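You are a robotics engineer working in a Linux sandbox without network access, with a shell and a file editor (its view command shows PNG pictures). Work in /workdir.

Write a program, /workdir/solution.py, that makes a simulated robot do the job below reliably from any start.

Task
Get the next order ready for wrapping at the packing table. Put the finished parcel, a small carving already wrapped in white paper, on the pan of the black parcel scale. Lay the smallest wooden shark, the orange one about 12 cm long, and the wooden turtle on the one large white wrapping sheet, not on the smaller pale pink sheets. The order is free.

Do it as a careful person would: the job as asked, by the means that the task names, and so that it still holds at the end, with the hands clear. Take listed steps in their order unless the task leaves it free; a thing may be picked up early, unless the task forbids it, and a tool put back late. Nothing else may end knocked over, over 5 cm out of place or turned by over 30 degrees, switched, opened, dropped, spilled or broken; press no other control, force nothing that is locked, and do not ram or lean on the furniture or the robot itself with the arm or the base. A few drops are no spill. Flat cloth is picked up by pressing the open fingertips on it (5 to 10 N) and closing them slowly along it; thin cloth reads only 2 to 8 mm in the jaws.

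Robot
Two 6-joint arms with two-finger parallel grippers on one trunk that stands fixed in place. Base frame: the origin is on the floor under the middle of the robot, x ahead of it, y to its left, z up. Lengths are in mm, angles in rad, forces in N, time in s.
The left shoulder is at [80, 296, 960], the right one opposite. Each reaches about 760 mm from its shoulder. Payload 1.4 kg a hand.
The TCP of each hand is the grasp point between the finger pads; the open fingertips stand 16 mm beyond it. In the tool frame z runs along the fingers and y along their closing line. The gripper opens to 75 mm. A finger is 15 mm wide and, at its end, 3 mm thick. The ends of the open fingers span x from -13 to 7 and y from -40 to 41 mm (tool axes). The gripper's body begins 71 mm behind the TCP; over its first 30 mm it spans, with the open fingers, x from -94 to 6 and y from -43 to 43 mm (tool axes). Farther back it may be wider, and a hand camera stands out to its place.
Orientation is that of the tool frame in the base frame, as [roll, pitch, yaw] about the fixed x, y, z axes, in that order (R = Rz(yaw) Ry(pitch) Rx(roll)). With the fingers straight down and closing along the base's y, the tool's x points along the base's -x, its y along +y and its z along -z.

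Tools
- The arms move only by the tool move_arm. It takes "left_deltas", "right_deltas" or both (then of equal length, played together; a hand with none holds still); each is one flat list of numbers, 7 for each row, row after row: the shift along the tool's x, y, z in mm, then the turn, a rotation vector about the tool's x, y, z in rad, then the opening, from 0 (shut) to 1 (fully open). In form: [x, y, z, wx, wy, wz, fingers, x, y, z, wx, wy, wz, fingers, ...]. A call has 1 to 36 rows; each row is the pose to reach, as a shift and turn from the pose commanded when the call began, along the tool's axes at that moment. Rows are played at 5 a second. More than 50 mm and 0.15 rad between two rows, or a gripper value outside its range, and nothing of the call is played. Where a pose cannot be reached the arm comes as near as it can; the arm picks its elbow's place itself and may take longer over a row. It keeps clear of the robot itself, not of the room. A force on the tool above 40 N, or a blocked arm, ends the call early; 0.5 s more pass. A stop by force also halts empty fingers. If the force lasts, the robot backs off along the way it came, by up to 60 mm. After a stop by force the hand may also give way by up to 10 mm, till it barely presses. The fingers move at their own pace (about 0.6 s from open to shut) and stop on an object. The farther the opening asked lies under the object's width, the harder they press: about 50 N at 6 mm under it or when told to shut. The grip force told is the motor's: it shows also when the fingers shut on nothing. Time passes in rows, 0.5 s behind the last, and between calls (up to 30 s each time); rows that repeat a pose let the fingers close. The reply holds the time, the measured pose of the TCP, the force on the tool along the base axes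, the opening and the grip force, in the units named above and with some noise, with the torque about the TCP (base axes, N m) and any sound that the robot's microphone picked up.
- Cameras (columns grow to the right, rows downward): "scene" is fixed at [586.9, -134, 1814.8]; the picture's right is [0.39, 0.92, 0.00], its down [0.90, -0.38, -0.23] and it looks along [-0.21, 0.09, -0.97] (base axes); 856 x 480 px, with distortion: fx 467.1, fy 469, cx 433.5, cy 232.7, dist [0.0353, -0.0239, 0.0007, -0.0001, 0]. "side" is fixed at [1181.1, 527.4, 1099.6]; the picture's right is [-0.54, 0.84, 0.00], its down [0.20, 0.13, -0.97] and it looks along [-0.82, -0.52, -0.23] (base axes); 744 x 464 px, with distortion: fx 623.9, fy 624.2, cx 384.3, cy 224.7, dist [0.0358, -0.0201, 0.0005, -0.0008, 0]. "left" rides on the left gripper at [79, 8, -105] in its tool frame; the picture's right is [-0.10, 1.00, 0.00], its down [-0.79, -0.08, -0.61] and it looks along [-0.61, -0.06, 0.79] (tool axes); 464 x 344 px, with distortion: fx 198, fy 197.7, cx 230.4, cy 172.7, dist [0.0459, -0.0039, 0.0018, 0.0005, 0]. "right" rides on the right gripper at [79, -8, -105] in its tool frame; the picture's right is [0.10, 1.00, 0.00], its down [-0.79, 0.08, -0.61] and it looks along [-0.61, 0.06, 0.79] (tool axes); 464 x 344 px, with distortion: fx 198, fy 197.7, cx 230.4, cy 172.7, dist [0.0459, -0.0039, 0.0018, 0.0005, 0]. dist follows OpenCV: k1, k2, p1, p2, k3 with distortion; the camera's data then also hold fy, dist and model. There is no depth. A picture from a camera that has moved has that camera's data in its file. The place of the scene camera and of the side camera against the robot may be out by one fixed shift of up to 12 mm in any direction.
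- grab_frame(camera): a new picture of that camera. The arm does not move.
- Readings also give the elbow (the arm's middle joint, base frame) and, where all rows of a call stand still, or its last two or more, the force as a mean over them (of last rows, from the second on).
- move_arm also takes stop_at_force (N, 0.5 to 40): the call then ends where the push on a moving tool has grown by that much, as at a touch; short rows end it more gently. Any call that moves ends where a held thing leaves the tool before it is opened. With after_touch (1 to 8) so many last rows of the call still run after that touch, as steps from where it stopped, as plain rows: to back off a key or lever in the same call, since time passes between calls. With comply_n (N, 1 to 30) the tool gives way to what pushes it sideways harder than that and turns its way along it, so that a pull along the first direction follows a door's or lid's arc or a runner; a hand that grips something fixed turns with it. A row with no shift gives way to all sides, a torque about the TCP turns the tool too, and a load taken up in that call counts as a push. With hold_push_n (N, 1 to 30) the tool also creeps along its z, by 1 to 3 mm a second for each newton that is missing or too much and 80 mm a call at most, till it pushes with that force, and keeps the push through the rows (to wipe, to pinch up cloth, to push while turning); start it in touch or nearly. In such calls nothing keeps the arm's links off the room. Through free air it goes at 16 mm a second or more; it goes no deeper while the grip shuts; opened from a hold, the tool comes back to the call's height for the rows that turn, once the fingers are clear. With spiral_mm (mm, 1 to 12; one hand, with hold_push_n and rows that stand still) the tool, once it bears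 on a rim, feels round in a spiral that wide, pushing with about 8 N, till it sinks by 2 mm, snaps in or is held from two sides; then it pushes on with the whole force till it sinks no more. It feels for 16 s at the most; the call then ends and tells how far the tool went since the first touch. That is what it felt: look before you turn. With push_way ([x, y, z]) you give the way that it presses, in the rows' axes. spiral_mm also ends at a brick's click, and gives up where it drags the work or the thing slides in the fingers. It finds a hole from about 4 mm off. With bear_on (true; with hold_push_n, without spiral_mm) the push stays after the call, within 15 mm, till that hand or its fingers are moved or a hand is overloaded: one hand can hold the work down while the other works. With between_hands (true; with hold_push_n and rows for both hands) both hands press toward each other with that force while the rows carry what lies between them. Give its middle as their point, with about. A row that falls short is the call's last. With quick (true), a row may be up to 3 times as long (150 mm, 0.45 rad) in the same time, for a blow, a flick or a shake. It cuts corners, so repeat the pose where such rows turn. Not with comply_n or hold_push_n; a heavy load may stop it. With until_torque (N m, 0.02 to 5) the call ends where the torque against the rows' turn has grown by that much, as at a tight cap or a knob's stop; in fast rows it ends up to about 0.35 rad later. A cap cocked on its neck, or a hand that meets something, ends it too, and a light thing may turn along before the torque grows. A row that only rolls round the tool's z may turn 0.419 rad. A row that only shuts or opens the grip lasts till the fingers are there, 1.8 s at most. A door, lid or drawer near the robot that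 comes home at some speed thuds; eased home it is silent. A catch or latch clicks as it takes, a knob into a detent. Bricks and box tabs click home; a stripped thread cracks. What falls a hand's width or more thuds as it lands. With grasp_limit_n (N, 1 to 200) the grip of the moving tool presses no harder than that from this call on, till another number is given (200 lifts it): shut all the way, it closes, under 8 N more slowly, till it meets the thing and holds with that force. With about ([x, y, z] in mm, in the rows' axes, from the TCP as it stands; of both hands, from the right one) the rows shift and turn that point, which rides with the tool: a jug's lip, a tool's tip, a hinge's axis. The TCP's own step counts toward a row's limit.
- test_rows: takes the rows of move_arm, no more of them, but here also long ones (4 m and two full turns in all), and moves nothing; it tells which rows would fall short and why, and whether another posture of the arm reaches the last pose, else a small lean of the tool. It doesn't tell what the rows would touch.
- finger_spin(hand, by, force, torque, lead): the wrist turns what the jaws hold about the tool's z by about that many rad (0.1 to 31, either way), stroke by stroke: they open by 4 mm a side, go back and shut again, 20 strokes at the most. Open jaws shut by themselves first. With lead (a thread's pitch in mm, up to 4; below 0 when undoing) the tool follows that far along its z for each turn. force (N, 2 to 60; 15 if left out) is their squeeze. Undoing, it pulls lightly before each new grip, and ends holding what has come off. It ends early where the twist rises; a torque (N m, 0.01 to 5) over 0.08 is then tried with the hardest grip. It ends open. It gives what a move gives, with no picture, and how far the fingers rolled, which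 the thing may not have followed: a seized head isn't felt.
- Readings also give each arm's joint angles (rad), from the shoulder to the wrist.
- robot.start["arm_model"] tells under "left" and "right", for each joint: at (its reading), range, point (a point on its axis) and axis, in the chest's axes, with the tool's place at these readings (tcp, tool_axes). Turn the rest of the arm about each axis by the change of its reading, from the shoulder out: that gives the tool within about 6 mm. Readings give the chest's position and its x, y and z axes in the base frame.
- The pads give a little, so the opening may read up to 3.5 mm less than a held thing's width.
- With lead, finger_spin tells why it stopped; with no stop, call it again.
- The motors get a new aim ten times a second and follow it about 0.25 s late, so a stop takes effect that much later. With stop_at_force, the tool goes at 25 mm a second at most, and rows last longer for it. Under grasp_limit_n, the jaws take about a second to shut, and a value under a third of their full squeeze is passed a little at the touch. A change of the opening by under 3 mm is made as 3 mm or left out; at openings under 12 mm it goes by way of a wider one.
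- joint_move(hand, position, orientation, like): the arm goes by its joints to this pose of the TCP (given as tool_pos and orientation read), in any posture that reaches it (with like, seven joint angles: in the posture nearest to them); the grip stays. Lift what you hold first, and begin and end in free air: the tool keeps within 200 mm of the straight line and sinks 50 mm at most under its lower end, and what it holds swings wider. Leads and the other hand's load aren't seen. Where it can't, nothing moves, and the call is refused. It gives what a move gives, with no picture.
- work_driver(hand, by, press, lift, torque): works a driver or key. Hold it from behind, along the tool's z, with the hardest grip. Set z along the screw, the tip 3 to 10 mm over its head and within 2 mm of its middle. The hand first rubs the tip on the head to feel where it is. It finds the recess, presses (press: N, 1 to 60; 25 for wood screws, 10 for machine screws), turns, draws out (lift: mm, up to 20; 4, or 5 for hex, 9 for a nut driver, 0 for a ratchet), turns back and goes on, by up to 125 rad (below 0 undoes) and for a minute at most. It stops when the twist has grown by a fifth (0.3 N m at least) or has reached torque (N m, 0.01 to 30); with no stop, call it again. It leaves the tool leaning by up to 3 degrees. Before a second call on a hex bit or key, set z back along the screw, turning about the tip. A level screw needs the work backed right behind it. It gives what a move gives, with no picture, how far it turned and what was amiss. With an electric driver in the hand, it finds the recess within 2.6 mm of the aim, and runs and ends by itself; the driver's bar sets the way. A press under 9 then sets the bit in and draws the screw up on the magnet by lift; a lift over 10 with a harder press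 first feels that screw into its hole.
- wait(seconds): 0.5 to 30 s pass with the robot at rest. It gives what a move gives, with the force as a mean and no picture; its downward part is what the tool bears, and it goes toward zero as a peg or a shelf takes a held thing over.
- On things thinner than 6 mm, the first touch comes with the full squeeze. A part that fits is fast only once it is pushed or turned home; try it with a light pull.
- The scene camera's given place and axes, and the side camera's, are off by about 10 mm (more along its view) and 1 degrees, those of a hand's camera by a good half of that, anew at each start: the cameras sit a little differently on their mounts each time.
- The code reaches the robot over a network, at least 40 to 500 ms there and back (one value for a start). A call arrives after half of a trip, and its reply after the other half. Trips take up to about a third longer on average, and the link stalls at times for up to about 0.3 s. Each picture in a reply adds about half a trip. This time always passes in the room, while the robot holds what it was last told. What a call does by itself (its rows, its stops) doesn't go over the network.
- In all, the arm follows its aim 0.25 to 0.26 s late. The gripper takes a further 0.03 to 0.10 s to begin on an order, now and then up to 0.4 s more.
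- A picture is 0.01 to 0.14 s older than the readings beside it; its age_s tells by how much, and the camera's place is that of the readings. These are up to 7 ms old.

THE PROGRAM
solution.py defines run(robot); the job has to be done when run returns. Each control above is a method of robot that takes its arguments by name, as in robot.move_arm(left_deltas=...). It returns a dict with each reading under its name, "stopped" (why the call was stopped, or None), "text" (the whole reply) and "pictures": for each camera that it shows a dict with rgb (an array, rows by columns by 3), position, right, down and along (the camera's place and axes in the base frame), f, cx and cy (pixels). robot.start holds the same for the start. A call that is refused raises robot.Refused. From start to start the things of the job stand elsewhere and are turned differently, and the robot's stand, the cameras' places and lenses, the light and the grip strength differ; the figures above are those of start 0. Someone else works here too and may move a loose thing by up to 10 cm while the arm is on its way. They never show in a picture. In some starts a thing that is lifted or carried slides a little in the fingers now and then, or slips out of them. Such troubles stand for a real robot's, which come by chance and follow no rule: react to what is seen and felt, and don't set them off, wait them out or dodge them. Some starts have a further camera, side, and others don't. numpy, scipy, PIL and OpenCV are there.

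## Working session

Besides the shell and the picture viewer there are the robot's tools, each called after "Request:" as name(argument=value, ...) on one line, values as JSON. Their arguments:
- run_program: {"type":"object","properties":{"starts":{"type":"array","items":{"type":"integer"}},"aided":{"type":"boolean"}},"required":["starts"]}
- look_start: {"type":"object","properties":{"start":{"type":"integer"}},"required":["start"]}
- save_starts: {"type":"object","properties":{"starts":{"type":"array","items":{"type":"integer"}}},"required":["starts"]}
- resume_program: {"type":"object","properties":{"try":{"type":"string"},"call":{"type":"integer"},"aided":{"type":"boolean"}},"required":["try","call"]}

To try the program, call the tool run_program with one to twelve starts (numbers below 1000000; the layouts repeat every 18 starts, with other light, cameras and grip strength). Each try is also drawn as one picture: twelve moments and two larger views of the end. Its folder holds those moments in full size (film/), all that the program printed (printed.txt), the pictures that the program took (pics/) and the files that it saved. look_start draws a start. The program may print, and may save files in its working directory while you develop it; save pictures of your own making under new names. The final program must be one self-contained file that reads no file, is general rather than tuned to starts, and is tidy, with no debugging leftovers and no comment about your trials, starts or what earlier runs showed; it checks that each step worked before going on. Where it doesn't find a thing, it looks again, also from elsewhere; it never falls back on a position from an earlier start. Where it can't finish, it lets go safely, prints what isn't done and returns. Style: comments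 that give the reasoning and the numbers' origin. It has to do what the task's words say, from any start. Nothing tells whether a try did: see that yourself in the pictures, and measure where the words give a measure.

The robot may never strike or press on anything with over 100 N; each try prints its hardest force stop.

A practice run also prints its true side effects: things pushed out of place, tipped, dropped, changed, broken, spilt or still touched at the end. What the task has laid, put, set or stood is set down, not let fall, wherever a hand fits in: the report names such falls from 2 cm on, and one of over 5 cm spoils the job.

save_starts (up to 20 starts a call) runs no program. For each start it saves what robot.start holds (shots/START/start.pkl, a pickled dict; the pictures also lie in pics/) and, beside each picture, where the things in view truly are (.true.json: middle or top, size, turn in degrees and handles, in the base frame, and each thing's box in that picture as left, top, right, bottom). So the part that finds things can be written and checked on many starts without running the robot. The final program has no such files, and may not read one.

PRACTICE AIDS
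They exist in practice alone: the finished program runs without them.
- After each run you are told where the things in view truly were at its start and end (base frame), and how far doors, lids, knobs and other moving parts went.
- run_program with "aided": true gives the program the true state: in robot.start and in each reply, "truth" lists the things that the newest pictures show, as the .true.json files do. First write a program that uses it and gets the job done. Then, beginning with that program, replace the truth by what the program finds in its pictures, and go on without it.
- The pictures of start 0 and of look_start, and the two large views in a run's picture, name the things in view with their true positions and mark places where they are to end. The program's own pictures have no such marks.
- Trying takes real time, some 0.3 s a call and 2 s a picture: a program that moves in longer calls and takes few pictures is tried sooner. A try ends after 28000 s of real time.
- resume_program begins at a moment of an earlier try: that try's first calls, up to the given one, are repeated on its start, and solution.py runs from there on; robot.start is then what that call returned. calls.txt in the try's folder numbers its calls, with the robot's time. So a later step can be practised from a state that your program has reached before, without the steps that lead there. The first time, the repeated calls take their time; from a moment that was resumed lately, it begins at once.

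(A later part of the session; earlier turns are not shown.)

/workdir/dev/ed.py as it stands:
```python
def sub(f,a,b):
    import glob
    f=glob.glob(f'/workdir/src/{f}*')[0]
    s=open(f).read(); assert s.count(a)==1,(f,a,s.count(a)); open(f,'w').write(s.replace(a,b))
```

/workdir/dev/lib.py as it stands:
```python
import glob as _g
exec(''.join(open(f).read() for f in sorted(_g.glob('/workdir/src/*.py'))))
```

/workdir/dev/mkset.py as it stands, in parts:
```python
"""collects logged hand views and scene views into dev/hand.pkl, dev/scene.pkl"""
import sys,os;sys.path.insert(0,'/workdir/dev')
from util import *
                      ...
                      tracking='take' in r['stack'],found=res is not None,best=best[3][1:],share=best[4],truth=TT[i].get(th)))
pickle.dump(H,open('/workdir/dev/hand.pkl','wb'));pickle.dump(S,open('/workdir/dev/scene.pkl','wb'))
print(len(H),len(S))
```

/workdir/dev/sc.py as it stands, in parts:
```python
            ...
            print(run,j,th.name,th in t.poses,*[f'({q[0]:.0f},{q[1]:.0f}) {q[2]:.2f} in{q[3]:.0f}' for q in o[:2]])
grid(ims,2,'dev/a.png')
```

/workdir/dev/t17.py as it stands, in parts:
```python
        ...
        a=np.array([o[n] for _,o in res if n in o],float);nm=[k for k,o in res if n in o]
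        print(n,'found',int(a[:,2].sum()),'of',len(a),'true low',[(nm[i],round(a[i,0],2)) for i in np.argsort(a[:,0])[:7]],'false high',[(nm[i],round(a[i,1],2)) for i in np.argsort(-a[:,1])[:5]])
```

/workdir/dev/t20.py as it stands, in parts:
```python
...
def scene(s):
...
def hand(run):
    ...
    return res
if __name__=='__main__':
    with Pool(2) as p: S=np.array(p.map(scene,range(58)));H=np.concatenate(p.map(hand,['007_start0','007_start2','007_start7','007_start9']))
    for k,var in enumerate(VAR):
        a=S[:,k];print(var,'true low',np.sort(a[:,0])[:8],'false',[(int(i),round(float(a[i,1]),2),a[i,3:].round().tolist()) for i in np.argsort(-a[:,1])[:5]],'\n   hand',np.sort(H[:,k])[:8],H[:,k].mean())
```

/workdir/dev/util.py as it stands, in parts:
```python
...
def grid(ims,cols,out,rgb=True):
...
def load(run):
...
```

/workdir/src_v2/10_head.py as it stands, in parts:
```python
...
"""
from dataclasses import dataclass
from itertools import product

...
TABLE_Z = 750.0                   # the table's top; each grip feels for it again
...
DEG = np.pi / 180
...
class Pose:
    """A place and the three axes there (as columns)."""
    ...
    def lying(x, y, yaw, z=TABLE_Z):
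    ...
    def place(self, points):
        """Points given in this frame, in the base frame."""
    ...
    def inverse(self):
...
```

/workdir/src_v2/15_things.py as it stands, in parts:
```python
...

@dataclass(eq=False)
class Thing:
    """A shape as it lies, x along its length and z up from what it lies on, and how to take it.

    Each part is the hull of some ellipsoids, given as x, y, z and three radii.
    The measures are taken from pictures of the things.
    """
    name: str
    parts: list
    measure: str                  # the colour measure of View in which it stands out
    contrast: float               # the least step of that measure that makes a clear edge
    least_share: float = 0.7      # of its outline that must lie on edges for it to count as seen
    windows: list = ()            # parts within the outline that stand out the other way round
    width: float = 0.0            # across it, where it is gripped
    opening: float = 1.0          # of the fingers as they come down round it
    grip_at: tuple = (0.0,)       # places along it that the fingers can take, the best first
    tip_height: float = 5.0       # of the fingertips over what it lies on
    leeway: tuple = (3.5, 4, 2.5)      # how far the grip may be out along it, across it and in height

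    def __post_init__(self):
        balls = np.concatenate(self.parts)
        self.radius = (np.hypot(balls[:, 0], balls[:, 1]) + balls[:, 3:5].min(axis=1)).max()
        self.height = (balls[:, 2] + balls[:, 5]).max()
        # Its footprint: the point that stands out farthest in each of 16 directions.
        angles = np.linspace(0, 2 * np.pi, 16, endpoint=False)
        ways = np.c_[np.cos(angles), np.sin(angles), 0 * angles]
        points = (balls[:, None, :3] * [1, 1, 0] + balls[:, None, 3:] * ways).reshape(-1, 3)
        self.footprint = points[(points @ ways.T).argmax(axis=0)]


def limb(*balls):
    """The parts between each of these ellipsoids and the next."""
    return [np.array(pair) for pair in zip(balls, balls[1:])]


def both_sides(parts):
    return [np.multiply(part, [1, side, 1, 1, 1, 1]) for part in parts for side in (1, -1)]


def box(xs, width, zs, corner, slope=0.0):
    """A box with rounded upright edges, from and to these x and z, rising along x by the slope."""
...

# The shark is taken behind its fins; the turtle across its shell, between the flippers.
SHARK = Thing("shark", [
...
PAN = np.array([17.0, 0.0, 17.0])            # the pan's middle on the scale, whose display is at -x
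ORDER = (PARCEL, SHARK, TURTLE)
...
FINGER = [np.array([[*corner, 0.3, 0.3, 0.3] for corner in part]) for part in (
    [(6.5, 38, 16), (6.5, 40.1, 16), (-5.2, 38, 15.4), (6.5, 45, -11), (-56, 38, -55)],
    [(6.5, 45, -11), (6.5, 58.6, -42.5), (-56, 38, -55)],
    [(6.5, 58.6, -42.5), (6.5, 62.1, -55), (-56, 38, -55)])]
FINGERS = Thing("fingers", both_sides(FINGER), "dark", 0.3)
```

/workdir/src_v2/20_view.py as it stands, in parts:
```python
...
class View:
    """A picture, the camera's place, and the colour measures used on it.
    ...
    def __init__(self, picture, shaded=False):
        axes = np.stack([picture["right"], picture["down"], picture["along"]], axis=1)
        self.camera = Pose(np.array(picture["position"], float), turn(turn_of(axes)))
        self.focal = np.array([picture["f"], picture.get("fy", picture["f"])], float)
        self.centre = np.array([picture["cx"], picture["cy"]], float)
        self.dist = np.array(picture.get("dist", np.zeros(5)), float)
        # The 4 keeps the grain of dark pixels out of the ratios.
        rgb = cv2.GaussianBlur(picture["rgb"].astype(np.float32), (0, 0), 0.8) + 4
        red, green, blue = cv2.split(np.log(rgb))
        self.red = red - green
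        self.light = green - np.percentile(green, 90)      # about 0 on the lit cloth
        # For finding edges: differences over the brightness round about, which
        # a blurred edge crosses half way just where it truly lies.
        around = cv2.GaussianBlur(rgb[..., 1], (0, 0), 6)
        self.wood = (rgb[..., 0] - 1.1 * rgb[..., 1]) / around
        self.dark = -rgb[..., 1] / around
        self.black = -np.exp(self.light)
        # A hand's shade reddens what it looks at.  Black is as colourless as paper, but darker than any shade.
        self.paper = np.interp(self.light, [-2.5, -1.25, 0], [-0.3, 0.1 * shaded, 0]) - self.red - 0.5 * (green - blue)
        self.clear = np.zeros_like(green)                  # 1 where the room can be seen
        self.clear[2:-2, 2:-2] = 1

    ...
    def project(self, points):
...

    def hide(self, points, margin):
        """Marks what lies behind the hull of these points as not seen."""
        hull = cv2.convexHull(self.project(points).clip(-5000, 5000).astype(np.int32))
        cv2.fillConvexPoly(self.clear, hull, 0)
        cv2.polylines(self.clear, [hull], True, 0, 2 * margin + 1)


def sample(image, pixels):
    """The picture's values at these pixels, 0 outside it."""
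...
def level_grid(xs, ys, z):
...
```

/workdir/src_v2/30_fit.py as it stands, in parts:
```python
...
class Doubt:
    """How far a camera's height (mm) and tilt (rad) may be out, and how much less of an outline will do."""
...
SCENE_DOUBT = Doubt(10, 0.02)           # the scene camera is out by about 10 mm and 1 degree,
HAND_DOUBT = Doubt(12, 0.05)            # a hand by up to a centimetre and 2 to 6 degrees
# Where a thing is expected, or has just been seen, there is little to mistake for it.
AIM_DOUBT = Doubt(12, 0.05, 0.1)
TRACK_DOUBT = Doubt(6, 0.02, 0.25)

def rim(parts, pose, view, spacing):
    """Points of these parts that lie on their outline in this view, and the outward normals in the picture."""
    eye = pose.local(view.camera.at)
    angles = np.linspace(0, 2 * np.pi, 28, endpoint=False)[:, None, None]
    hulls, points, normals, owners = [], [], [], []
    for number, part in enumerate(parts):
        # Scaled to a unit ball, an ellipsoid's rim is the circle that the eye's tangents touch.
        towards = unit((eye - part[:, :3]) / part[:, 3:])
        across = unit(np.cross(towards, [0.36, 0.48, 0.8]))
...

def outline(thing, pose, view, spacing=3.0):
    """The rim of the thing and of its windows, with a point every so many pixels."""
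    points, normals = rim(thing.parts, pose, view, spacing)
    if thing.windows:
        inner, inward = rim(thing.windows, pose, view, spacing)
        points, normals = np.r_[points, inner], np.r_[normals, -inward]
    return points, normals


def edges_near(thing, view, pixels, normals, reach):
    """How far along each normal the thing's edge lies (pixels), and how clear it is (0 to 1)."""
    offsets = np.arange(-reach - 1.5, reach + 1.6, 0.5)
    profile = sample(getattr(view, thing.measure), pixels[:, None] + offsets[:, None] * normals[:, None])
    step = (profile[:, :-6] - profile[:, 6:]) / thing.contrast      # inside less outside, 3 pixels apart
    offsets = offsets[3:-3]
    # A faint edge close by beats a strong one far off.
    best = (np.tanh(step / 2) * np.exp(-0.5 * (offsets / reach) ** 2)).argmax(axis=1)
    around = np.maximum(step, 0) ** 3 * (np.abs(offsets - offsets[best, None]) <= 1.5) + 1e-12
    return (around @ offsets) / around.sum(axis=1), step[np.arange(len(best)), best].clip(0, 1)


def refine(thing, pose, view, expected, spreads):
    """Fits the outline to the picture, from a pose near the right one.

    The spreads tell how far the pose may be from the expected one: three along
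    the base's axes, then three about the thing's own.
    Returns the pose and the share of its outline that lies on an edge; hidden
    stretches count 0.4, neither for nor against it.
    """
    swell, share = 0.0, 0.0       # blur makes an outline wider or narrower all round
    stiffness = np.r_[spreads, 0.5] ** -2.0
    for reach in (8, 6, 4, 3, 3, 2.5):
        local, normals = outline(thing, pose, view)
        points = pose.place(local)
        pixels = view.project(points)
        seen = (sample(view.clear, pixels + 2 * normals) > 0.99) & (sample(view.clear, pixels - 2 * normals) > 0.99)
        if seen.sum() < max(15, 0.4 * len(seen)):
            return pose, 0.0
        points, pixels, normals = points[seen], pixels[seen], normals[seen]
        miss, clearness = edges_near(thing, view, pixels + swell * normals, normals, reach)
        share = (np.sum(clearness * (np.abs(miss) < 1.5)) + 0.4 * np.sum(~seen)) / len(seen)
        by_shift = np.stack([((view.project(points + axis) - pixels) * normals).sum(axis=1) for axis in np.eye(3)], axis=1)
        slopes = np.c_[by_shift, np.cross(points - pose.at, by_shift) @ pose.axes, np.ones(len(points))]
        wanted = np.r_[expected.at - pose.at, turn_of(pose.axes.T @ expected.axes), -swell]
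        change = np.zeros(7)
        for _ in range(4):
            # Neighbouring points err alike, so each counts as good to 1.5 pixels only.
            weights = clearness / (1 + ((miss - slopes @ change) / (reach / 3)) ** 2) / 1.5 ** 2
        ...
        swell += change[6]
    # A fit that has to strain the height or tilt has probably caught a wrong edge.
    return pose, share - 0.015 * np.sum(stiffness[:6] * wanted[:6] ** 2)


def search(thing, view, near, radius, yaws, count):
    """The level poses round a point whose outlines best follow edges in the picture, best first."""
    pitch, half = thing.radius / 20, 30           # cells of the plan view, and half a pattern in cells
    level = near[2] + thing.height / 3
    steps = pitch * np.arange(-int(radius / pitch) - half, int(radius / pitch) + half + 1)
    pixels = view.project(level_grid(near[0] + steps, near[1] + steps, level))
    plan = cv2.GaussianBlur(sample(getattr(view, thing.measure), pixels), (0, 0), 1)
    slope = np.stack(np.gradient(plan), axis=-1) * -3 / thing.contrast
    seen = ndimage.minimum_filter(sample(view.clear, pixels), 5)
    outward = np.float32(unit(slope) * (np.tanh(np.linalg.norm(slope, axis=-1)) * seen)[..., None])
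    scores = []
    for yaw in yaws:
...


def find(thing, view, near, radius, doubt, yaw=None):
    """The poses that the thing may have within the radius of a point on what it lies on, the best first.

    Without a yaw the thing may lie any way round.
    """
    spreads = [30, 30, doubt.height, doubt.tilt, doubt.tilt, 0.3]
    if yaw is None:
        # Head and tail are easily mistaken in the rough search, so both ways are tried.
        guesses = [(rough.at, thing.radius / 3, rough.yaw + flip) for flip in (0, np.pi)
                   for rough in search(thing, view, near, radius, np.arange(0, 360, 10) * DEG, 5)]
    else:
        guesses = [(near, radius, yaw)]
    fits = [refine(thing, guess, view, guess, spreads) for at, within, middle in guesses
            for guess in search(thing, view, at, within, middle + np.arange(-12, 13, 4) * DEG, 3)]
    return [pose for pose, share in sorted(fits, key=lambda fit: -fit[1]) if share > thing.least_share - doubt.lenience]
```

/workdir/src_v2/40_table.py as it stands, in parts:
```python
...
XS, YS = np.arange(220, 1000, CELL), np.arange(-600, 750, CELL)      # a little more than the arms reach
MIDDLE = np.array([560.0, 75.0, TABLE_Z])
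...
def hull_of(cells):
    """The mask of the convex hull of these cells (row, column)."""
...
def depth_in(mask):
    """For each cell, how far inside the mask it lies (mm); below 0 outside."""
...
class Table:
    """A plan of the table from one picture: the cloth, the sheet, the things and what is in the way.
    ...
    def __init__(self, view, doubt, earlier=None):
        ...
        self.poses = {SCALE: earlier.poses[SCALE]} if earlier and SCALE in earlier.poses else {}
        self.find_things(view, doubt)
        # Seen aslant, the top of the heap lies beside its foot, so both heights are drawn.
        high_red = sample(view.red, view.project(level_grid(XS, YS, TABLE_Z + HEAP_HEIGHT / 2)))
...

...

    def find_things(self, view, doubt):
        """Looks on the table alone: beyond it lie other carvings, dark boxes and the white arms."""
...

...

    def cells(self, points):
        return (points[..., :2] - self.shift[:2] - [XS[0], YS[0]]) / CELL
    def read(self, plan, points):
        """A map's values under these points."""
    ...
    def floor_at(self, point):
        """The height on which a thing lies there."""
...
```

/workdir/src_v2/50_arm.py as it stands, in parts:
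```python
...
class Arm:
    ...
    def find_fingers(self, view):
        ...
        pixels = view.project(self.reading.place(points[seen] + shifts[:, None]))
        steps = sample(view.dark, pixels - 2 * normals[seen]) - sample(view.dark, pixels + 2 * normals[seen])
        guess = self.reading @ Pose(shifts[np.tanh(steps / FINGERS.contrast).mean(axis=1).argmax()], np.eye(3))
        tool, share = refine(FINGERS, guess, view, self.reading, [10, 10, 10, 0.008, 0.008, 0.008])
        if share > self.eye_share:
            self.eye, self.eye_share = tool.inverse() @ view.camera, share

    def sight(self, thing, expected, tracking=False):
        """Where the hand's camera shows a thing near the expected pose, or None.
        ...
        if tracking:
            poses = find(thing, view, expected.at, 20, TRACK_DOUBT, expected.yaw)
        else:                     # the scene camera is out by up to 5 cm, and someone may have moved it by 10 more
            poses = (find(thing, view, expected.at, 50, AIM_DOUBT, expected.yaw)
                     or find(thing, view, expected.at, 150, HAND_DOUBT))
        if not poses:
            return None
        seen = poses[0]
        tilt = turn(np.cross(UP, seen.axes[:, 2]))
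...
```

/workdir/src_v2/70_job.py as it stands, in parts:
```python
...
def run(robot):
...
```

```bash
cd /workdir && python - <<'EOF'
import sys;sys.path.insert(0,'dev')
from ed import sub
s=open('src/15_things.py').read()
a=s.index('@dataclass(eq=False)\nclass Thing');b=s.index('def limb')
s=s[:a]+'''@dataclass(eq=False)
class Shape:
    """What the cameras look for: x along its length, z up from what it lies on.

    Each part is the hull of some ellipsoids, given as x, y, z and three radii.
    The sizes are taken from pictures of the things.
    """
    parts: list
    cues: dict                    # measures of View in which it stands out, and the least step of a clear edge
    windows: list = ()            # parts within the outline that stand out the other way round

    def __post_init__(self):
        self.balls = balls = np.concatenate(self.parts)
        self.radius = (np.hypot(balls[:, 0], balls[:, 1]) + balls[:, 3:5].min(axis=1)).max()
        self.height = (balls[:, 2] + balls[:, 5]).max()


@dataclass(eq=False)
class Thing:
    """A thing on the table, and how to take it."""
    name: str
    shapes: list                  # one for each way in which it can lie
    least_share: float = 0.7      # of its outline that must lie on edges for it to count as seen
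    width: float = 0.0            # across it, where it is gripped
    opening: float = 1.0          # of the fingers as they come down round it
    grip_at: tuple = (0.0,)       # places along it that the fingers can take, the best first
    tip_height: float = 5.0       # of the fingertips over what it lies on
    leeway: tuple = (3.5, 4, 2.5)      # how far the grip may be out along it, across it and in height

    def __post_init__(self):
        self.radius = max(shape.radius for shape in self.shapes)
        self.height = max(shape.height for shape in self.shapes)
        # Its footprint: the point that stands out farthest in each of 16 directions.
        balls = np.concatenate([shape.balls for shape in self.shapes])
        angles = np.linspace(0, 2 * np.pi, 16, endpoint=False)
        ways = np.c_[np.cos(angles), np.sin(angles), 0 * angles]
        points = (balls[:, None, :3] * [1, 1, 0] + balls[:, None, 3:] * ways).reshape(-1, 3)
        self.footprint = points[(points @ ways.T).argmax(axis=0)]


'''+s[b:]
a=s.index('# The shark is taken');b=s.index('PAN = ')
s=s[:a]+'''def on_its_side(parts, middle):
    """The same parts rolled a quarter turn to the right, about a lengthwise axis at this height."""
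    return [part[:, [0, 2, 1, 3, 5, 4]] * [1, -1, 1, 1, 1, 1] + [0, middle, middle, 0, 0, 0] for part in parts]


WOOD = {"wood": 0.15}
SHARK_PARTS = [                   # body, back fin, side fin, tail
    *limb([39.6, -2.2, 12.1, 9.7, 6.5, 5.7], [23.4, -0.9, 11.1, 16.6, 11.1, 8.7],
          [-6.6, 0.1, 10.4, 18, 9.7, 8.9], [-42.2, -1.3, 12, 8.8, 3.8, 3.5]),
    *limb([16.7, -5.9, 23.6, 3.5, 3.3, 0.8], [15.4, -8.3, 37.3, 0.8, 1.1, 0.8]),
    *limb([26.7, 8.7, 10.5, 9.3, 3.5, 2.4], [15.3, 27.5, 2.3, 0.7, 2.3, 1.9]),
    *limb([-54.4, -1.5, 24.9, 0.7, 1.7, 0.8], [-46.8, -0.1, 13.8, 3.2, 3.1, 6], [-53.4, 1.5, 1.2, 0.8, 0.9, 0.8])]
TURTLE_PARTS = [                  # shell, head, front flippers, hind flippers
    np.array([[0, 0, 9.8, 29.4, 22.4, 10.9]]),
    *limb([25.4, 0, 7.7, 4.4, 5, 3.4], [38.6, 0, 11.2, 5.7, 5.8, 4.6]),
    *both_sides(limb([20.1, 17.8, 5.7, 5.4, 5.9, 3.2], [21.7, 31.8, 3.4, 5, 3.4, 3.3], [11.1, 42, 0, 1.4, 0.8, 0.7])),
    *both_sides(limb([-22.3, 14.4, 5.6, 6.8, 5.7, 2.3], [-31.4, 21, 2.7, 6.4, 1.1, 1.9]))]

# The shark is taken behind its fins; the turtle across its shell, between the flippers.
SHARK = Thing("shark", [Shape(SHARK_PARTS, WOOD), Shape(on_its_side(SHARK_PARTS, 11), WOOD)],
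              width=22, opening=0.7, grip_at=(-2,))
TURTLE = Thing("turtle", [Shape(TURTLE_PARTS, WOOD)], width=46, opening=0.92, grip_at=(-2,))
PARCEL = Thing("parcel", [Shape(box((-59, 59), 49, (0, 30), 3), {"paper": 0.03, "light": 0.5})],
               width=50, grip_at=(0, -10, 10, -20, 20, -30, 30), tip_height=8, leeway=(10, 5, 4))
SCALE = Thing("scale", [Shape(box((-110, 110), 170, (0, 16.5), 17, slope=0.03), {"black": 0.15},
                              windows=box((-98, -73), 61, (15.5, 16.5), 1, slope=0.03))], least_share=0.55)
'''+s[b:]
s=s.replace('FINGERS = Thing("fingers", both_sides(FINGER), "dark", 0.3)','FINGERS = Shape(both_sides(FINGER), {"dark": 0.3})')
open('src/15_things.py','w').write(s)

sub('20','''        # A hand's shade reddens what it looks at.  Black is as colourless as paper, but darker than any shade.
        self.paper = np.interp(self.light, [-2.5, -1.25, 0], [-0.3, 0.1 * shaded, 0]) - self.red - 0.5 * (green - blue)
''','''        # A hand's shade reddens what it looks at, by 0.08 for each step of light.
        self.paper = -self.red - 0.5 * (green - blue) - 0.08 * shaded * self.light.clip(-1.25, 0)
''')
s=open('src/30_fit.py').read()
s=s.replace('''def outline(thing, pose, view, spacing=3.0):
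    """The rim of the thing and of its windows, with a point every so many pixels."""
    points, normals = rim(thing.parts, pose, view, spacing)
    if thing.windows:
        inner, inward = rim(thing.windows, pose, view, spacing)''','''def outline(shape, pose, view, spacing=3.0):
    """The rim of the shape and of its windows, with a point every so many pixels."""
    points, normals = rim(shape.parts, pose, view, spacing)
    if shape.windows:
        inner, inward = rim(shape.windows, pose, view, spacing)''')
s=s.replace('''def edges_near(thing, view, pixels, normals, reach):
    """How far along each normal the thing's edge lies (pixels), and how clear it is (0 to 1)."""
    offsets = np.arange(-reach - 1.5, reach + 1.6, 0.5)
    profile = sample(getattr(view, thing.measure), pixels[:, None] + offsets[:, None] * normals[:, None])
    step = (profile[:, :-6] - profile[:, 6:]) / thing.contrast      # inside less outside, 3 pixels apart
''','''def edges_near(shape, view, pixels, normals, reach):
    """How far along each normal the shape's edge lies (pixels), and how clear it is (0 to 1)."""
    offsets = np.arange(-reach - 1.5, reach + 1.6, 0.5)
    profiles = view.cues(shape, pixels[:, None] + offsets[:, None] * normals[:, None])
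    step = (profiles[..., :-6] - profiles[..., 6:]).max(axis=0)      # inside less outside, 3 pixels apart
''')
s=s.replace('def refine(thing,','def refine(shape,').replace('outline(thing, pose','outline(shape, pose').replace('edges_near(thing,','edges_near(shape,')
s=s.replace('def search(thing,','def search(shape,').replace('thing.radius / 20','shape.radius / 20').replace('thing.height / 3','shape.height / 3')
s=s.replace('''    plan = cv2.GaussianBlur(sample(getattr(view, thing.measure), pixels), (0, 0), 1)
    slope = np.stack(np.gradient(plan), axis=-1) * -3 / thing.contrast
''','''    plan = cv2.GaussianBlur(view.cues(shape, pixels).sum(axis=0), (0, 0), 1)
    slope = np.stack(np.gradient(plan), axis=-1) * -3
''')
a=s.index('def find(')
s=s[:a]+'''def find(thing, view, near, radius, doubt, yaw=None):
    """The shares and poses that the thing may have within the radius of a point on what it lies on.

    Without a yaw the thing may lie any way round.
    """
    spreads = [30, 30, doubt.height, doubt.tilt, doubt.tilt, 0.3]
    fits = []
    for shape in thing.shapes:
        if yaw is None:
            # Head and tail are easily mistaken in the rough search, so both ways are tried.
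            guesses = [(rough.at, shape.radius / 3, rough.yaw + flip) for flip in (0, np.pi)
                       for rough in search(shape, view, near, radius, np.arange(0, 360, 10) * DEG, 5)]
        else:
            guesses = [(near, radius, yaw)]
        fits += [refine(shape, guess, view, guess, spreads) for at, within, middle in guesses
                 for guess in search(shape, view, at, within, middle + np.arange(-12, 13, 4) * DEG, 3)]
    return [fit for fit in fits if fit.share > thing.least_share - doubt.lenience]
'''
s=s.replace('return pose, 0.0','return Fit(0.0, pose)').replace('return pose, share - 0.015 * np.sum(stiffness[:6] * wanted[:6] ** 2)','return Fit(share - 0.015 * np.sum(stiffness[:6] * wanted[:6] ** 2), pose)')
s=s.replace('''    Returns the pose and the share of its outline that lies on an edge; hidden
    stretches count 0.4, neither for nor against it.
''','''    Hidden stretches of the outline count 0.4, neither for nor against the fit.
''')
s=s.replace('''"""The shares and poses that the thing may have within''','''"""The fits of the thing that are good enough, within''')
s=s.replace('''def rim(parts''','''@dataclass(order=True)
class Fit:
    """A pose, and the share of the outline that lies on edges there."""
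    share: float
    pose: Pose = field(compare=False)


def rim(parts''')
open('src/30_fit.py','w').write(s)
sub('10','import dataclass\n','import dataclass, field\n')
sub('20','''    def hide(self''','''    def cues(self, shape, pixels):
        """The shape's measures at these pixels, scaled so that a step of 1 is a clear edge."""
        return np.stack([sample(getattr(self, measure), pixels) / step for measure, step in shape.cues.items()])

    def hide(self''')

s=open('src/40_table.py').read()
a=s.index('    def find_things');b=s.index('    def cells(')
s=s[:a]+'''    def find_scale(self, view, doubt):
        """The scale stands at a corner of the cloth and hides that corner, so it counts as part of the table."""
        fits = [fit for fit in find(SCALE, view, MIDDLE, 620, doubt) if self.read(self.top, fit.pose.at[None]) > -90]
        if fits:
            scale = max(fits).pose
            self.poses[SCALE] = Pose.lying(*scale.at[:2], scale.yaw)
        if SCALE in self.poses:
            corners = self.cells(self.poses[SCALE].place(SCALE.footprint))
            self.top = depth_in(hull_of(np.r_[np.argwhere(self.top > 0), corners]))

    def find_order(self, view, doubt):
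        """Looks on the table alone: beyond it lie other carvings, dark boxes and the white arms."""
        room = np.zeros(view.clear.shape, np.uint8)
        edge = view.project(level_grid(XS, YS, TABLE_Z)[self.top > -60])
        if len(edge):
            cv2.fillConvexPoly(room, cv2.convexHull(edge.clip(-5000, 5000).astype(np.int32)), 1)
        view.clear *= room
        for thing in ORDER:
            fits = [fit for fit in find(thing, view, MIDDLE, 620, doubt) if self.bears(fit.pose, TABLE_Z)]
            if SCALE in self.poses:
                pan = self.poses[SCALE].place(PAN)
                fits += [fit for fit in find(thing, view, pan, 130, doubt) if self.bears(fit.pose, pan[2])]
            if fits:
                pose = max(fits).pose
                self.poses[thing] = Pose.lying(*pose.at[:2], pose.yaw, self.floor_at(pose.at))

    def bears(self, pose, level):
        """Whether a thing could lie there at that height.  At the scale's rim either height will do."""
        around = pose.at + 15 * np.array([[1, 1, 0], [1, -1, 0], [-1, 1, 0], [-1, -1, 0]])
        return self.read(self.top, pose.at[None]) > -15 and level in map(self.floor_at, around)

'''+s[b:]
s=s.replace("        self.find_things(view, doubt)\n","        self.find_scale(view, doubt)\n        self.find_order(view, doubt)\n")
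open('src/40_table.py','w').write(s)
sub('50','''np.tanh(steps / FINGERS.contrast).mean''','''np.tanh(steps[0]).mean''')
sub('50','''sample(view.dark, pixels - 2 * normals[seen]) - sample(view.dark, pixels + 2 * normals[seen])''','''view.cues(FINGERS, pixels - 2 * normals[seen]) - view.cues(FINGERS, pixels + 2 * normals[seen])''')
sub('50','''        tool, share = refine(FINGERS, guess, view, self.reading, [10, 10, 10, 0.008, 0.008, 0.008])
        if share > self.eye_share:
            self.eye, self.eye_share = tool.inverse() @ view.camera, share''','''        fit = refine(FINGERS, guess, view, self.reading, [10, 10, 10, 0.008, 0.008, 0.008])
        if fit.share > self.eye_share:
            self.eye, self.eye_share = fit.pose.inverse() @ view.camera, fit.share''')
sub('50','''            poses = find(thing, view, expected.at, 20''','''            fits = find(thing, view, expected.at, 20''')
sub('50','''            poses = (find(thing, view, expected.at, 50, AIM_DOUBT, expected.yaw)
                     or find''','''            fits = (find(thing, view, expected.at, 50, AIM_DOUBT, expected.yaw)
                    or find''')
sub('50','''        if not poses:
            return None
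        seen = poses[0]''','''        if not fits:
            return None
        seen = max(fits).pose''')
EOF
cat > dev/hv.py <<'EOF'
"""hv.py thing [code] : shares in logged hand views; true = near the run's fit, false = elsewhere"""
import sys;sys.path.insert(0,'/workdir/dev')
from util import *
import lib
from lib import *
from multiprocessing import Pool
TH={t.name:t for t in (SHARK,TURTLE,PARCEL,SCALE)}
H=[h for h in pickle.load(open('/workdir/dev/hand.pkl','rb')) if h['thing']==sys.argv[1]]
for c in sys.argv[2:]: exec(c,lib.__dict__)
def view_of(h):
    v=lib.View(h['pic'],shaded=True);v.clear[2*len(v.clear)//3:]=0;v.camera=Pose(*h['camera']);tool=v.camera@Pose(*h['eye']).inverse()
    for part in FINGERS.parts: v.hide(tool.place(part[:,:3]-[0,np.sign(part[0,1])*(75-h['width'])/2,0]),3)
    return v
def one(h):
    v=view_of(h);th=TH[h['thing']];e=Pose(*h['expected']);tr=np.array(h['truth']['centre'][:2])
    d=TRACK_DOUBT if h['tracking'] else AIM_DOUBT;d=Doubt(d.height,d.tilt,1)
    F=lib.find(th,v,e.at,20 if h['tracking'] else 50,d,e.yaw)
    if not h['tracking']: F+=lib.find(th,v,e.at,150,Doubt(12,.05,1))
    near=[f for f in F if np.linalg.norm(f.pose.at[:2]-tr)<28];far=[f for f in F if np.linalg.norm(f.pose.at[:2]-tr)>=40]
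    t=max(near,default=Fit(0,e));f=max(far,default=Fit(0,e))
    return h['name'],h['tracking'],t.share,f.share,t.pose.at-h['best'][0],h['share'],(t.pose.at,t.pose.axes),(f.pose.at,f.pose.axes)
if __name__=='__main__':
    with Pool(2) as p: R=p.map(one,H)
    pickle.dump(R,open('/workdir/dev/hv.pkl','wb'))
    for tr in (False,True):
        r=[x for x in R if x[1]==tr]
        if not r: continue
        print('tracking' if tr else 'aim',len(r),'mean %.3f (was %.3f)'%(np.mean([x[2] for x in r]),np.mean([x[5] for x in r])),'low',*[f'{x[0][1:3]}_{x[0][9:]}:{x[2]:.2f}({x[5]:.2f})' for x in sorted(r,key=lambda x:x[2])[:9]])
        print('   false',*[f'{x[0][1:3]}_{x[0][9:]}:{x[3]:.2f}/{x[2]:.2f}' for x in sorted(r,key=lambda x:-x[3])[:6]])
        print('   shift',*[f'{x[0][1:3]}_{x[0][9:]}:{np.round(x[4]).astype(int)}' for x in sorted([x for x in r if x[5]>.45 and x[2]>0],key=lambda x:-np.linalg.norm(x[4]))[:5]])
EOF
cat > dev/sv.py <<'EOF'
"""sv.py [code] : scene detection over the saved pictures"""
import sys;sys.path.insert(0,'/workdir/dev')
from util import *
import lib
from lib import *
from multiprocessing import Pool
S=pickle.load(open('/workdir/dev/scene.pkl','rb'))
for c in sys.argv[1:]: exec(c,lib.__dict__)
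REC=[];f0=lib.find
def rec(th,v,near,r,d,*a):
    o=f0(th,v,near,r,Doubt(d.height,d.tilt,1),*a);REC.extend((th,f,near[2]) for f in o);return [f for f in o if f.share>th.least_share-d.lenience]
lib.find=rec
def one(c):
    REC.clear();T=c['truth'];t=lib.Table(lib.View(c['pic']),lib.SCENE_DOUBT);out={}
    for th in (SCALE,*ORDER):
        if th.name not in T: continue
        tr=np.array(T[th.name]['centre'][:2]);R=[(np.linalg.norm(f.pose.at[:2]-tr),f.share,f.pose.at) for a,f,z in REC if a is th and (t.read(t.top,f.pose.at[None])>-90 if th is SCALE else t.bears(f.pose,z))]
        fa=max([(s,*at[:2].astype(int)) for d,s,at in R if d>=65],default=(0,0,0))
        out[th.name]=(max([s for d,s,_ in R if d<65],default=0),fa[0],th in t.poses and np.linalg.norm(t.poses[th].at[:2]-tr)<65,*fa[1:])
    out['sheet']=t.sheet is not None
    return c['name'].replace('_start','_'),out
if __name__=='__main__':
    with Pool(2) as p: res=p.map(one,S)
    for n in ('scale','parcel','shark','turtle'):
        a=np.array([o[n] for _,o in res if n in o],float);nm=[k for k,o in res if n in o]
        print(n,'found',int(a[:,2].sum()),'of',len(a),'true low',*[f'{nm[i]}:{a[i,0]:.2f}' for i in np.argsort(a[:,0])[:7]],'\n    false high',*[f'{nm[i]}:{a[i,1]:.2f}@{a[i,3]:.0f},{a[i,4]:.0f}' for i in np.argsort(-a[:,1])[:7]])
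    print('no sheet',[k for k,o in res if not o['sheet']])
EOF
export OMP_NUM_THREADS=1 OPENBLAS_NUM_THREADS=1; time python dev/hv.py parcel; time python dev/sv.py
```

```text
aim 50 mean 0.782 (was 0.818) low 07_2#11:0.00(0.66) 07_2#14:0.00(0.70) 07_2#17:0.00(0.59) 07_0#107:0.61(0.82) 09_10#96:0.63(0.60) 09_11#14:0.69(0.70) 08_1#11:0.69(0.69) 09_10#142:0.69(0.62) 09_10#17:0.70(0.58)
   false 09_10#15:0.63/0.73 07_2#95:0.63/0.78 07_2#11:0.62/0.00 07_7#118:0.61/0.99 09_10#140:0.60/0.70 09_11#14:0.60/0.69
   shift 09_10#96:[38 46 -6] 07_0#93:[10  5 -3] 08_7#13:[ 5 -5 -4] 07_9#11:[ 4 -4 -3] 07_0#107:[-4 -3  0]
tracking 42 mean 0.655 (was 0.712) low 07_0#15:0.00(0.88) 07_0#97:0.00(0.29) 07_7#122:0.00(0.42) 08_0#15:0.00(0.87) 07_0#18:0.10(0.77) 07_0#155:0.38(0.24) 09_10#147:0.52(0.56) 07_0#136:0.54(0.55) 09_17#21:0.55(0.42)
   false 08_7#18:0.59/0.65 07_7#122:0.36/0.00 07_0#97:0.19/0.00 07_0#15:0.00/0.00 07_0#18:0.00/0.10 07_0#112:0.00/0.59
   shift 08_0#18:[-2  5 -6] 09_16#20:[-5 -5  2] 07_0#18:[5 4 3] 07_0#117:[ 1 -1  4] 07_0#112:[-3 -1 -1]
Still running in the background as job /tmp/bash_jobs.1000/cfe9aec59a29 (pid 3740).
real	0m9.980s
user	0m17.954s
sys	0m0.224s
```

```bash
cd /workdir && cat > dev/hm.py <<'EOF'
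"""hm.py name... : picture, paper and light measures"""
import sys;sys.path.insert(0,'/workdir/dev')
from util import *
from lib import *
H={h['name']:h for h in pickle.load(open('/workdir/dev/hand.pkl','rb'))}
ims=[[],[],[]]
for n in sys.argv[1:]:
    h=H[n];v=View(h['pic'],True);c=np.s_[:230,82:382]
    ims[0].append(h['pic']['rgb'][c].copy());cv2.putText(ims[0][-1],n,(3,14),0,.45,(0,255,0),1)
    ims[1].append(((v.paper[c]-np.median(v.paper[c]))*800+128).clip(0,255).astype(np.uint8))
    ims[2].append((v.light[c]*100+220).clip(0,255).astype(np.uint8))
grid(sum(ims,[]),len(ims[0]),'dev/a.png')
EOF
python dev/hm.py '007_start0#15' '007_start0#18' '007_start0#107' '009_start10#147' '009_start17#21' '009_start11#14'; sleep 100; cat /tmp/bash_jobs.1000/cfe9aec59a29/stdout | tail -12
```

```text
tracking 42 mean 0.655 (was 0.712) low 07_0#15:0.00(0.88) 07_0#97:0.00(0.29) 07_7#122:0.00(0.42) 08_0#15:0.00(0.87) 07_0#18:0.10(0.77) 07_0#155:0.38(0.24) 09_10#147:0.52(0.56) 07_0#136:0.54(0.55) 09_17#21:0.55(0.42)
   false 08_7#18:0.59/0.65 07_7#122:0.36/0.00 07_0#97:0.19/0.00 07_0#15:0.00/0.00 07_0#18:0.00/0.10 07_0#112:0.00/0.59
   shift 08_0#18:[-2  5 -6] 09_16#20:[-5 -5  2] 07_0#18:[5 4 3] 07_0#117:[ 1 -1  4] 07_0#112:[-3 -1 -1]
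scale found 145 of 146 true low 007_7#126:0.52 s25:0.55 s51:0.56 s57:0.57 008_7#43:0.60 s7:0.60 008_4#42:0.60 
    false high s54:0.70@262,-280 s37:0.68@979,-189 s31:0.67@211,344 s23:0.64@263,-245 s26:0.61@236,-262 s42:0.60@254,339 s40:0.60@34,379
parcel found 144 of 146 true low 007_7#126:0.00 009_10#89:0.87 s10:0.87 009_10#5:0.88 s28:0.88 s2:0.88 007_2#5:0.89 
    false high s28:0.90@283,-247 008_1#115:0.90@469,-310 009_5#80:0.89@345,250 009_5#136:0.88@403,566 009_12#80:0.87@324,521 009_12#5:0.87@323,521 009_12#133:0.87@323,522
shark found 142 of 146 true low s30:0.00 s38:0.00 s37:0.53 s33:0.55 s50:0.71 s25:0.77 s26:0.77 
    false high s54:0.75@977,-102 009_5#80:0.75@720,426 s5:0.74@720,427 008_7#114:0.74@563,318 009_14#64:0.72@347,314 009_5#136:0.72@682,410 s41:0.71@701,397
turtle found 143 of 146 true low s30:0.00 s38:0.00 s37:0.00 s0:0.83 s26:0.84 s43:0.84 s50:0.85 
    false high 007_0#26:0.62@687,397 008_0#72:0.61@687,397 s21:0.60@686,391 007_0#87:0.60@687,398 007_0#121:0.60@688,398 s0:0.60@688,397 007_0#101:0.59@688,397
no sheet ['s2', 's6', 's12', 's15', 's20', 's28', 's34', 's38', 's42', 's46', 's48', 's51', 's52', 's55']
```

View /workdir/dev/a.png

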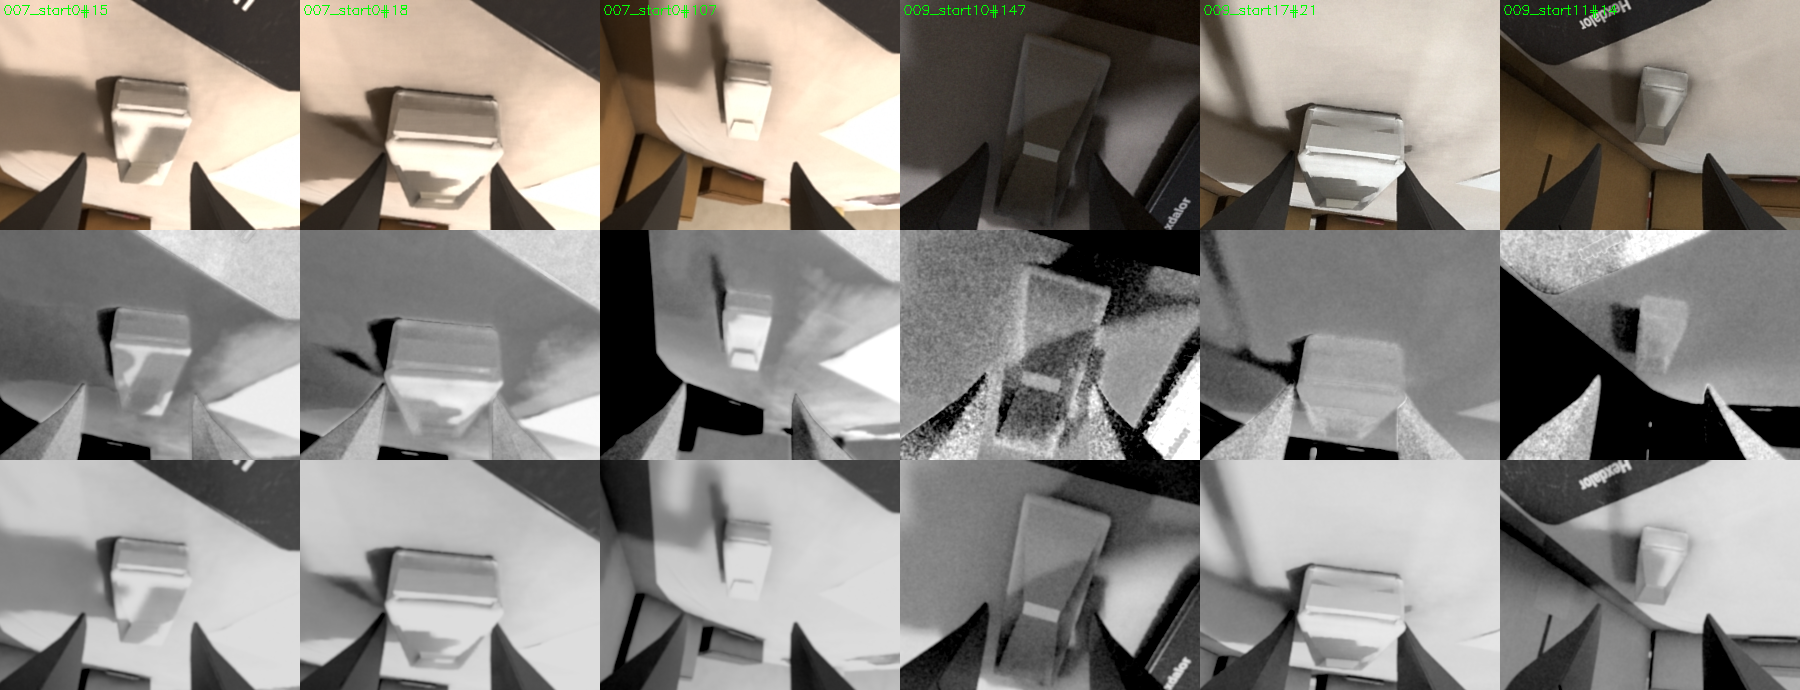

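```bash
cd /workdir && python - <<'EOF'
import sys;sys.path.insert(0,'dev')
from ed import sub
sub('30','def search(shape, view,','def search(shape, cue, view,')
sub('30','view.cues(shape, pixels).sum(axis=0)','view.cues(shape, pixels)[cue]')
sub('30','''    for shape in thing.shapes:
        if yaw''','''    for shape, cue in [(shape, cue) for shape in thing.shapes for cue in range(len(shape.cues))]:
        if yaw''')
sub('30','search(shape, view, near','search(shape, cue, view, near')
sub('30','search(shape, view, at','search(shape, cue, view, at')
sub('20','''    def hide(self, points, margin):
        """Marks what lies behind the hull of these points as not seen."""
        hull = cv2.convexHull(self.project(points).clip(-5000, 5000).astype(np.int32))
        cv2.fillConvexPoly(self.clear, hull, 0)
        cv2.polylines(self.clear, [hull], True, 0, 2 * margin + 1)
''','''    def hull(self, points):
        """The polygon round these points in the picture."""
        return cv2.convexHull(self.project(points).clip(-5000, 5000).astype(np.int32))

    def hide(self, points, margin):
        """Marks what lies behind the hull of these points as not seen."""
        cv2.fillConvexPoly(self.clear, self.hull(points), 0)
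        cv2.polylines(self.clear, [self.hull(points)], True, 0, 2 * margin + 1)
''')
sub('40','''        room = np.zeros(view.clear.shape, np.uint8)
        edge = view.project(level_grid(XS, YS, TABLE_Z)[self.top > -60])
        if len(edge):
            cv2.fillConvexPoly(room, cv2.convexHull(edge.clip(-5000, 5000).astype(np.int32)), 1)
        view.clear *= room
''','''        if self.top.max() <= 0:
            return
        grid = level_grid(XS, YS, TABLE_Z)
        room = cv2.fillConvexPoly(np.zeros_like(view.clear), view.hull(grid[self.top > -60]), 1)
        # The table's own edge must not pass for a side of the parcel.
        view.clear *= cv2.polylines(room, [view.hull(grid[self.top > 0])], True, 0, 3)
''')
s=open('dev/sv.py').read()
s=s.replace("""    for n in ('scale','parcel','shark','turtle'):
        a=np.array([o[n] for _,o in res if n in o],float);nm=[k for k,o in res if n in o]""","""    pickle.dump(res,open('/workdir/dev/sv.pkl','wb'))
    for n,g in product(('scale','parcel','shark','turtle'),'s0'):
        a=np.array([o[n] for k,o in res if n in o and k[0]==g],float);nm=[k for k,o in res if n in o and k[0]==g]
        if not nm: continue""").replace('[:7]','[:5]')
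open('dev/sv.py','w').write(s)
EOF
export OMP_NUM_THREADS=1 OPENBLAS_NUM_THREADS=1; time python dev/hv.py parcel;  python dev/hv.py parcel 'PARCEL.shapes[0].cues["light"]=0.35';python dev/hv.py parcel 'PARCEL.shapes[0].cues["light"]=0.7'; python dev/hv.py shark
```

```text
aim 50 mean 0.790 (was 0.818) low 07_2#11:0.00(0.66) 07_2#14:0.00(0.70) 07_2#17:0.00(0.59) 09_10#96:0.64(0.60) 09_11#14:0.69(0.70) 09_10#140:0.69(0.62) 08_1#11:0.69(0.69) 09_10#142:0.70(0.62) 09_10#17:0.70(0.58)
   false 09_10#17:0.68/0.70 09_10#142:0.64/0.70 09_10#15:0.64/0.75 09_10#140:0.63/0.69 07_2#95:0.63/0.78 07_2#11:0.62/0.00
   shift 09_10#96:[38 46 -6] 08_7#13:[ 5 -5 -4] 07_9#11:[ 4 -4 -4] 07_7#11:[ 3 -2 -3] 08_7#11:[ 3 -2 -3]
tracking 42 mean 0.708 (was 0.712) low 07_0#97:0.00(0.29) 07_7#122:0.00(0.42) 07_0#155:0.38(0.24) 08_0#18:0.50(0.47) 07_0#136:0.51(0.55) 09_17#21:0.55(0.42) 07_0#117:0.56(0.65) 07_0#112:0.56(0.72) 08_0#85:0.61(0.59)
   false 08_7#18:0.59/0.67 07_7#122:0.40/0.00 07_0#112:0.38/0.56 07_0#97:0.26/0.00 07_0#15:0.00/0.82 07_0#18:0.00/0.66
   shift 07_0#117:[ 2 -4  8] 09_16#20:[-5 -5  2] 07_0#136:[ 2 -3  0] 07_0#112:[-2 -1 -1] 08_7#15:[ 2 -1 -1]
aim 50 mean 0.804 (was 0.818) low 07_2#11:0.00(0.66) 07_2#14:0.00(0.70) 07_2#17:0.00(0.59) 09_11#14:0.68(0.70) 09_10#96:0.71(0.60) 08_1#11:0.71(0.69) 08_1#82:0.74(0.72) 09_10#140:0.75(0.62) 09_10#17:0.75(0.58)
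   false 09_10#140:0.68/0.75 09_10#142:0.67/0.76 09_10#17:0.67/0.75 07_2#14:0.66/0.00 09_10#15:0.66/0.83 09_10#96:0.65/0.71
   shift 09_10#96:[38 46 -6] 08_7#13:[ 6 -6 -5] 07_9#11:[ 4 -4 -4] 07_7#11:[ 4 -3 -4] 08_7#11:[ 4 -3 -4]
tracking 42 mean 0.732 (was 0.712) low 07_0#97:0.00(0.29) 07_7#122:0.00(0.42) 07_0#155:0.39(0.24) 08_0#18:0.51(0.47) 07_0#136:0.53(0.55) 07_0#117:0.59(0.65) 07_0#112:0.62(0.72) 08_0#85:0.63(0.59) 08_7#18:0.67(0.58)
   false 08_7#18:0.63/0.67 07_7#122:0.40/0.00 07_0#97:0.26/0.00 07_0#15:0.00/0.83 07_0#18:0.00/0.67 07_0#112:0.00/0.62
   shift 07_0#117:[ 2 -4  8] 09_16#20:[-5 -5  1] 09_11#21:[ 6 -2 -2] 09_17#93:[ 0  4 -3] 07_0#136:[ 2 -3 -1]
aim 50 mean 0.781 (was 0.818) low 07_2#11:0.00(0.66) 07_2#14:0.00(0.70) 07_2#17:0.00(0.59) 09_10#96:0.58(0.60) 09_10#17:0.61(0.58) 09_10#142:0.64(0.62) 09_10#140:0.66(0.62) 08_1#11:0.69(0.69) 09_10#15:0.70(0.67)
   false 09_10#17:0.67/0.61 09_10#142:0.65/0.64 09_10#15:0.64/0.70 07_2#14:0.64/0.00 07_2#95:0.63/0.78 07_7#120:0.63/0.99
   shift 09_10#96:[37 46 -6] 07_9#11:[ 3 -3 -3] 07_7#118:[ 1  0 -4] 08_7#13:[ 2 -3 -2] 07_7#11:[ 2 -1 -2]
tracking 42 mean 0.689 (was 0.712) low 07_0#97:0.00(0.29) 07_7#122:0.00(0.42) 07_0#155:0.37(0.24) 08_0#18:0.47(0.47) 09_17#21:0.52(0.42) 09_10#147:0.52(0.56) 08_7#18:0.53(0.58) 07_0#117:0.54(0.65) 07_0#136:0.54(0.55)
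   false 08_7#18:0.57/0.53 07_7#122:0.40/0.00 07_0#112:0.37/0.56 07_0#97:0.22/0.00 07_0#15:0.00/0.81 07_0#18:0.00/0.66
   shift 09_16#20:[-5 -5  2] 07_0#136:[ 3 -3 -1] 07_0#112:[-3 -1 -1] 07_0#117:[1 0 2] 07_0#131:[1 0 1]
aim 47 mean 0.952 (was 0.943) low 09_14#108:0.79(0.68) 09_14#106:0.80(0.74) 09_10#105:0.81(0.67) 09_10#103:0.84(0.74) 09_8#50:0.92(0.92) 08_1#20:0.94(0.94) 08_6#47:0.94(0.94) 09_14#47:0.94(0.94) 07_7#49:0.94(0.94)
   false 08_6#47:0.68/0.94 08_1#20:0.57/0.94 08_1#120:0.57/0.98 08_3#53:0.56/0.94 08_3#51:0.55/0.94 08_6#50:0.55/1.00
   shift 09_10#105:[-5  0 12] 09_10#103:[-6  0 10] 09_14#108:[-5 -1 10] 09_14#106:[-5 -1  8] 07_0#29:[-1  0  1]
tracking 48 mean 0.899 (was 0.890) low 09_10#110:0.63(0.51) 09_14#113:0.68(0.54) 09_14#110:0.72(0.63) 09_10#107:0.74(0.69) 09_10#32:0.80(0.80) 09_13#61:0.83(0.83) 09_12#54:0.83(0.83) 07_7#55:0.84(0.83) 09_14#54:0.84(0.84)
   false 07_0#31:0.00/0.95 07_0#34:0.00/0.90 07_2#29:0.00/0.94 07_2#32:0.00/0.90 07_7#52:0.00/0.92 07_7#55:0.00/0.84
   shift 09_10#107:[-6  0  9] 09_14#110:[-5 -1  7] 09_10#110:[-5 -1  1] 09_14#113:[-5 -1  0] 07_9#49:[ 0  1 -1]
real	0m16.220s
user	0m29.546s
sys	0m0.175s
```

```bash
cd /workdir && python - <<'EOF'
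import sys;sys.path.insert(0,'dev')
from ed import sub
sub('15','"light": 0.5','"light": 0.4')
EOF
export OMP_NUM_THREADS=1 OPENBLAS_NUM_THREADS=1; time timeout 570 python dev/sv.py
```

```text
real	9m30.021s
user	0m0.246s
sys	0m0.322s
```

```bash
cd /workdir && export OMP_NUM_THREADS=1 OPENBLAS_NUM_THREADS=1; pkill -f dev/sv.py; python - <<'EOF'
import sys;sys.path.insert(0,'dev')
from util import *
from lib import *
import cProfile,pstats
S=pickle.load(open('/workdir/dev/scene.pkl','rb'))
cProfile.run("Table(View(S[100]['pic']),SCENE_DOUBT)",'/tmp/p')
pstats.Stats('/tmp/p').sort_stats('cumtime').print_stats(16)
EOF
```

```text
Fri Dec 25 06:07:54 2026    /tmp/p

         4350182 function calls (4350174 primitive calls) in 11.294 seconds

   Ordered by: cumulative time
   List reduced from 285 to 16 due to restriction <16>

   ncalls  tottime  percall  cumtime  percall filename:lineno(function)
        1    0.000    0.000   11.294   11.294 {built-in method builtins.exec}
        1    0.000    0.000   11.294   11.294 <string>:1(<module>)
        1    0.001    0.001   11.275   11.275 <string>:440(__init__)
        7    0.012    0.002   11.174    1.596 <string>:382(find)
        1    0.002    0.002   10.605   10.605 <string>:497(find_order)
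      122    0.081    0.001    9.543    0.078 <string>:355(search)
     1492    6.557    0.004    6.557    0.004 {matchTemplate}
     2380    0.007    0.000    2.785    0.001 <string>:300(outline)
     2630    0.625    0.000    2.773    0.001 <string>:269(rim)
      149    0.098    0.001    1.619    0.011 <string>:321(refine)
        1    0.000    0.000    0.599    0.599 <string>:487(find_scale)
```

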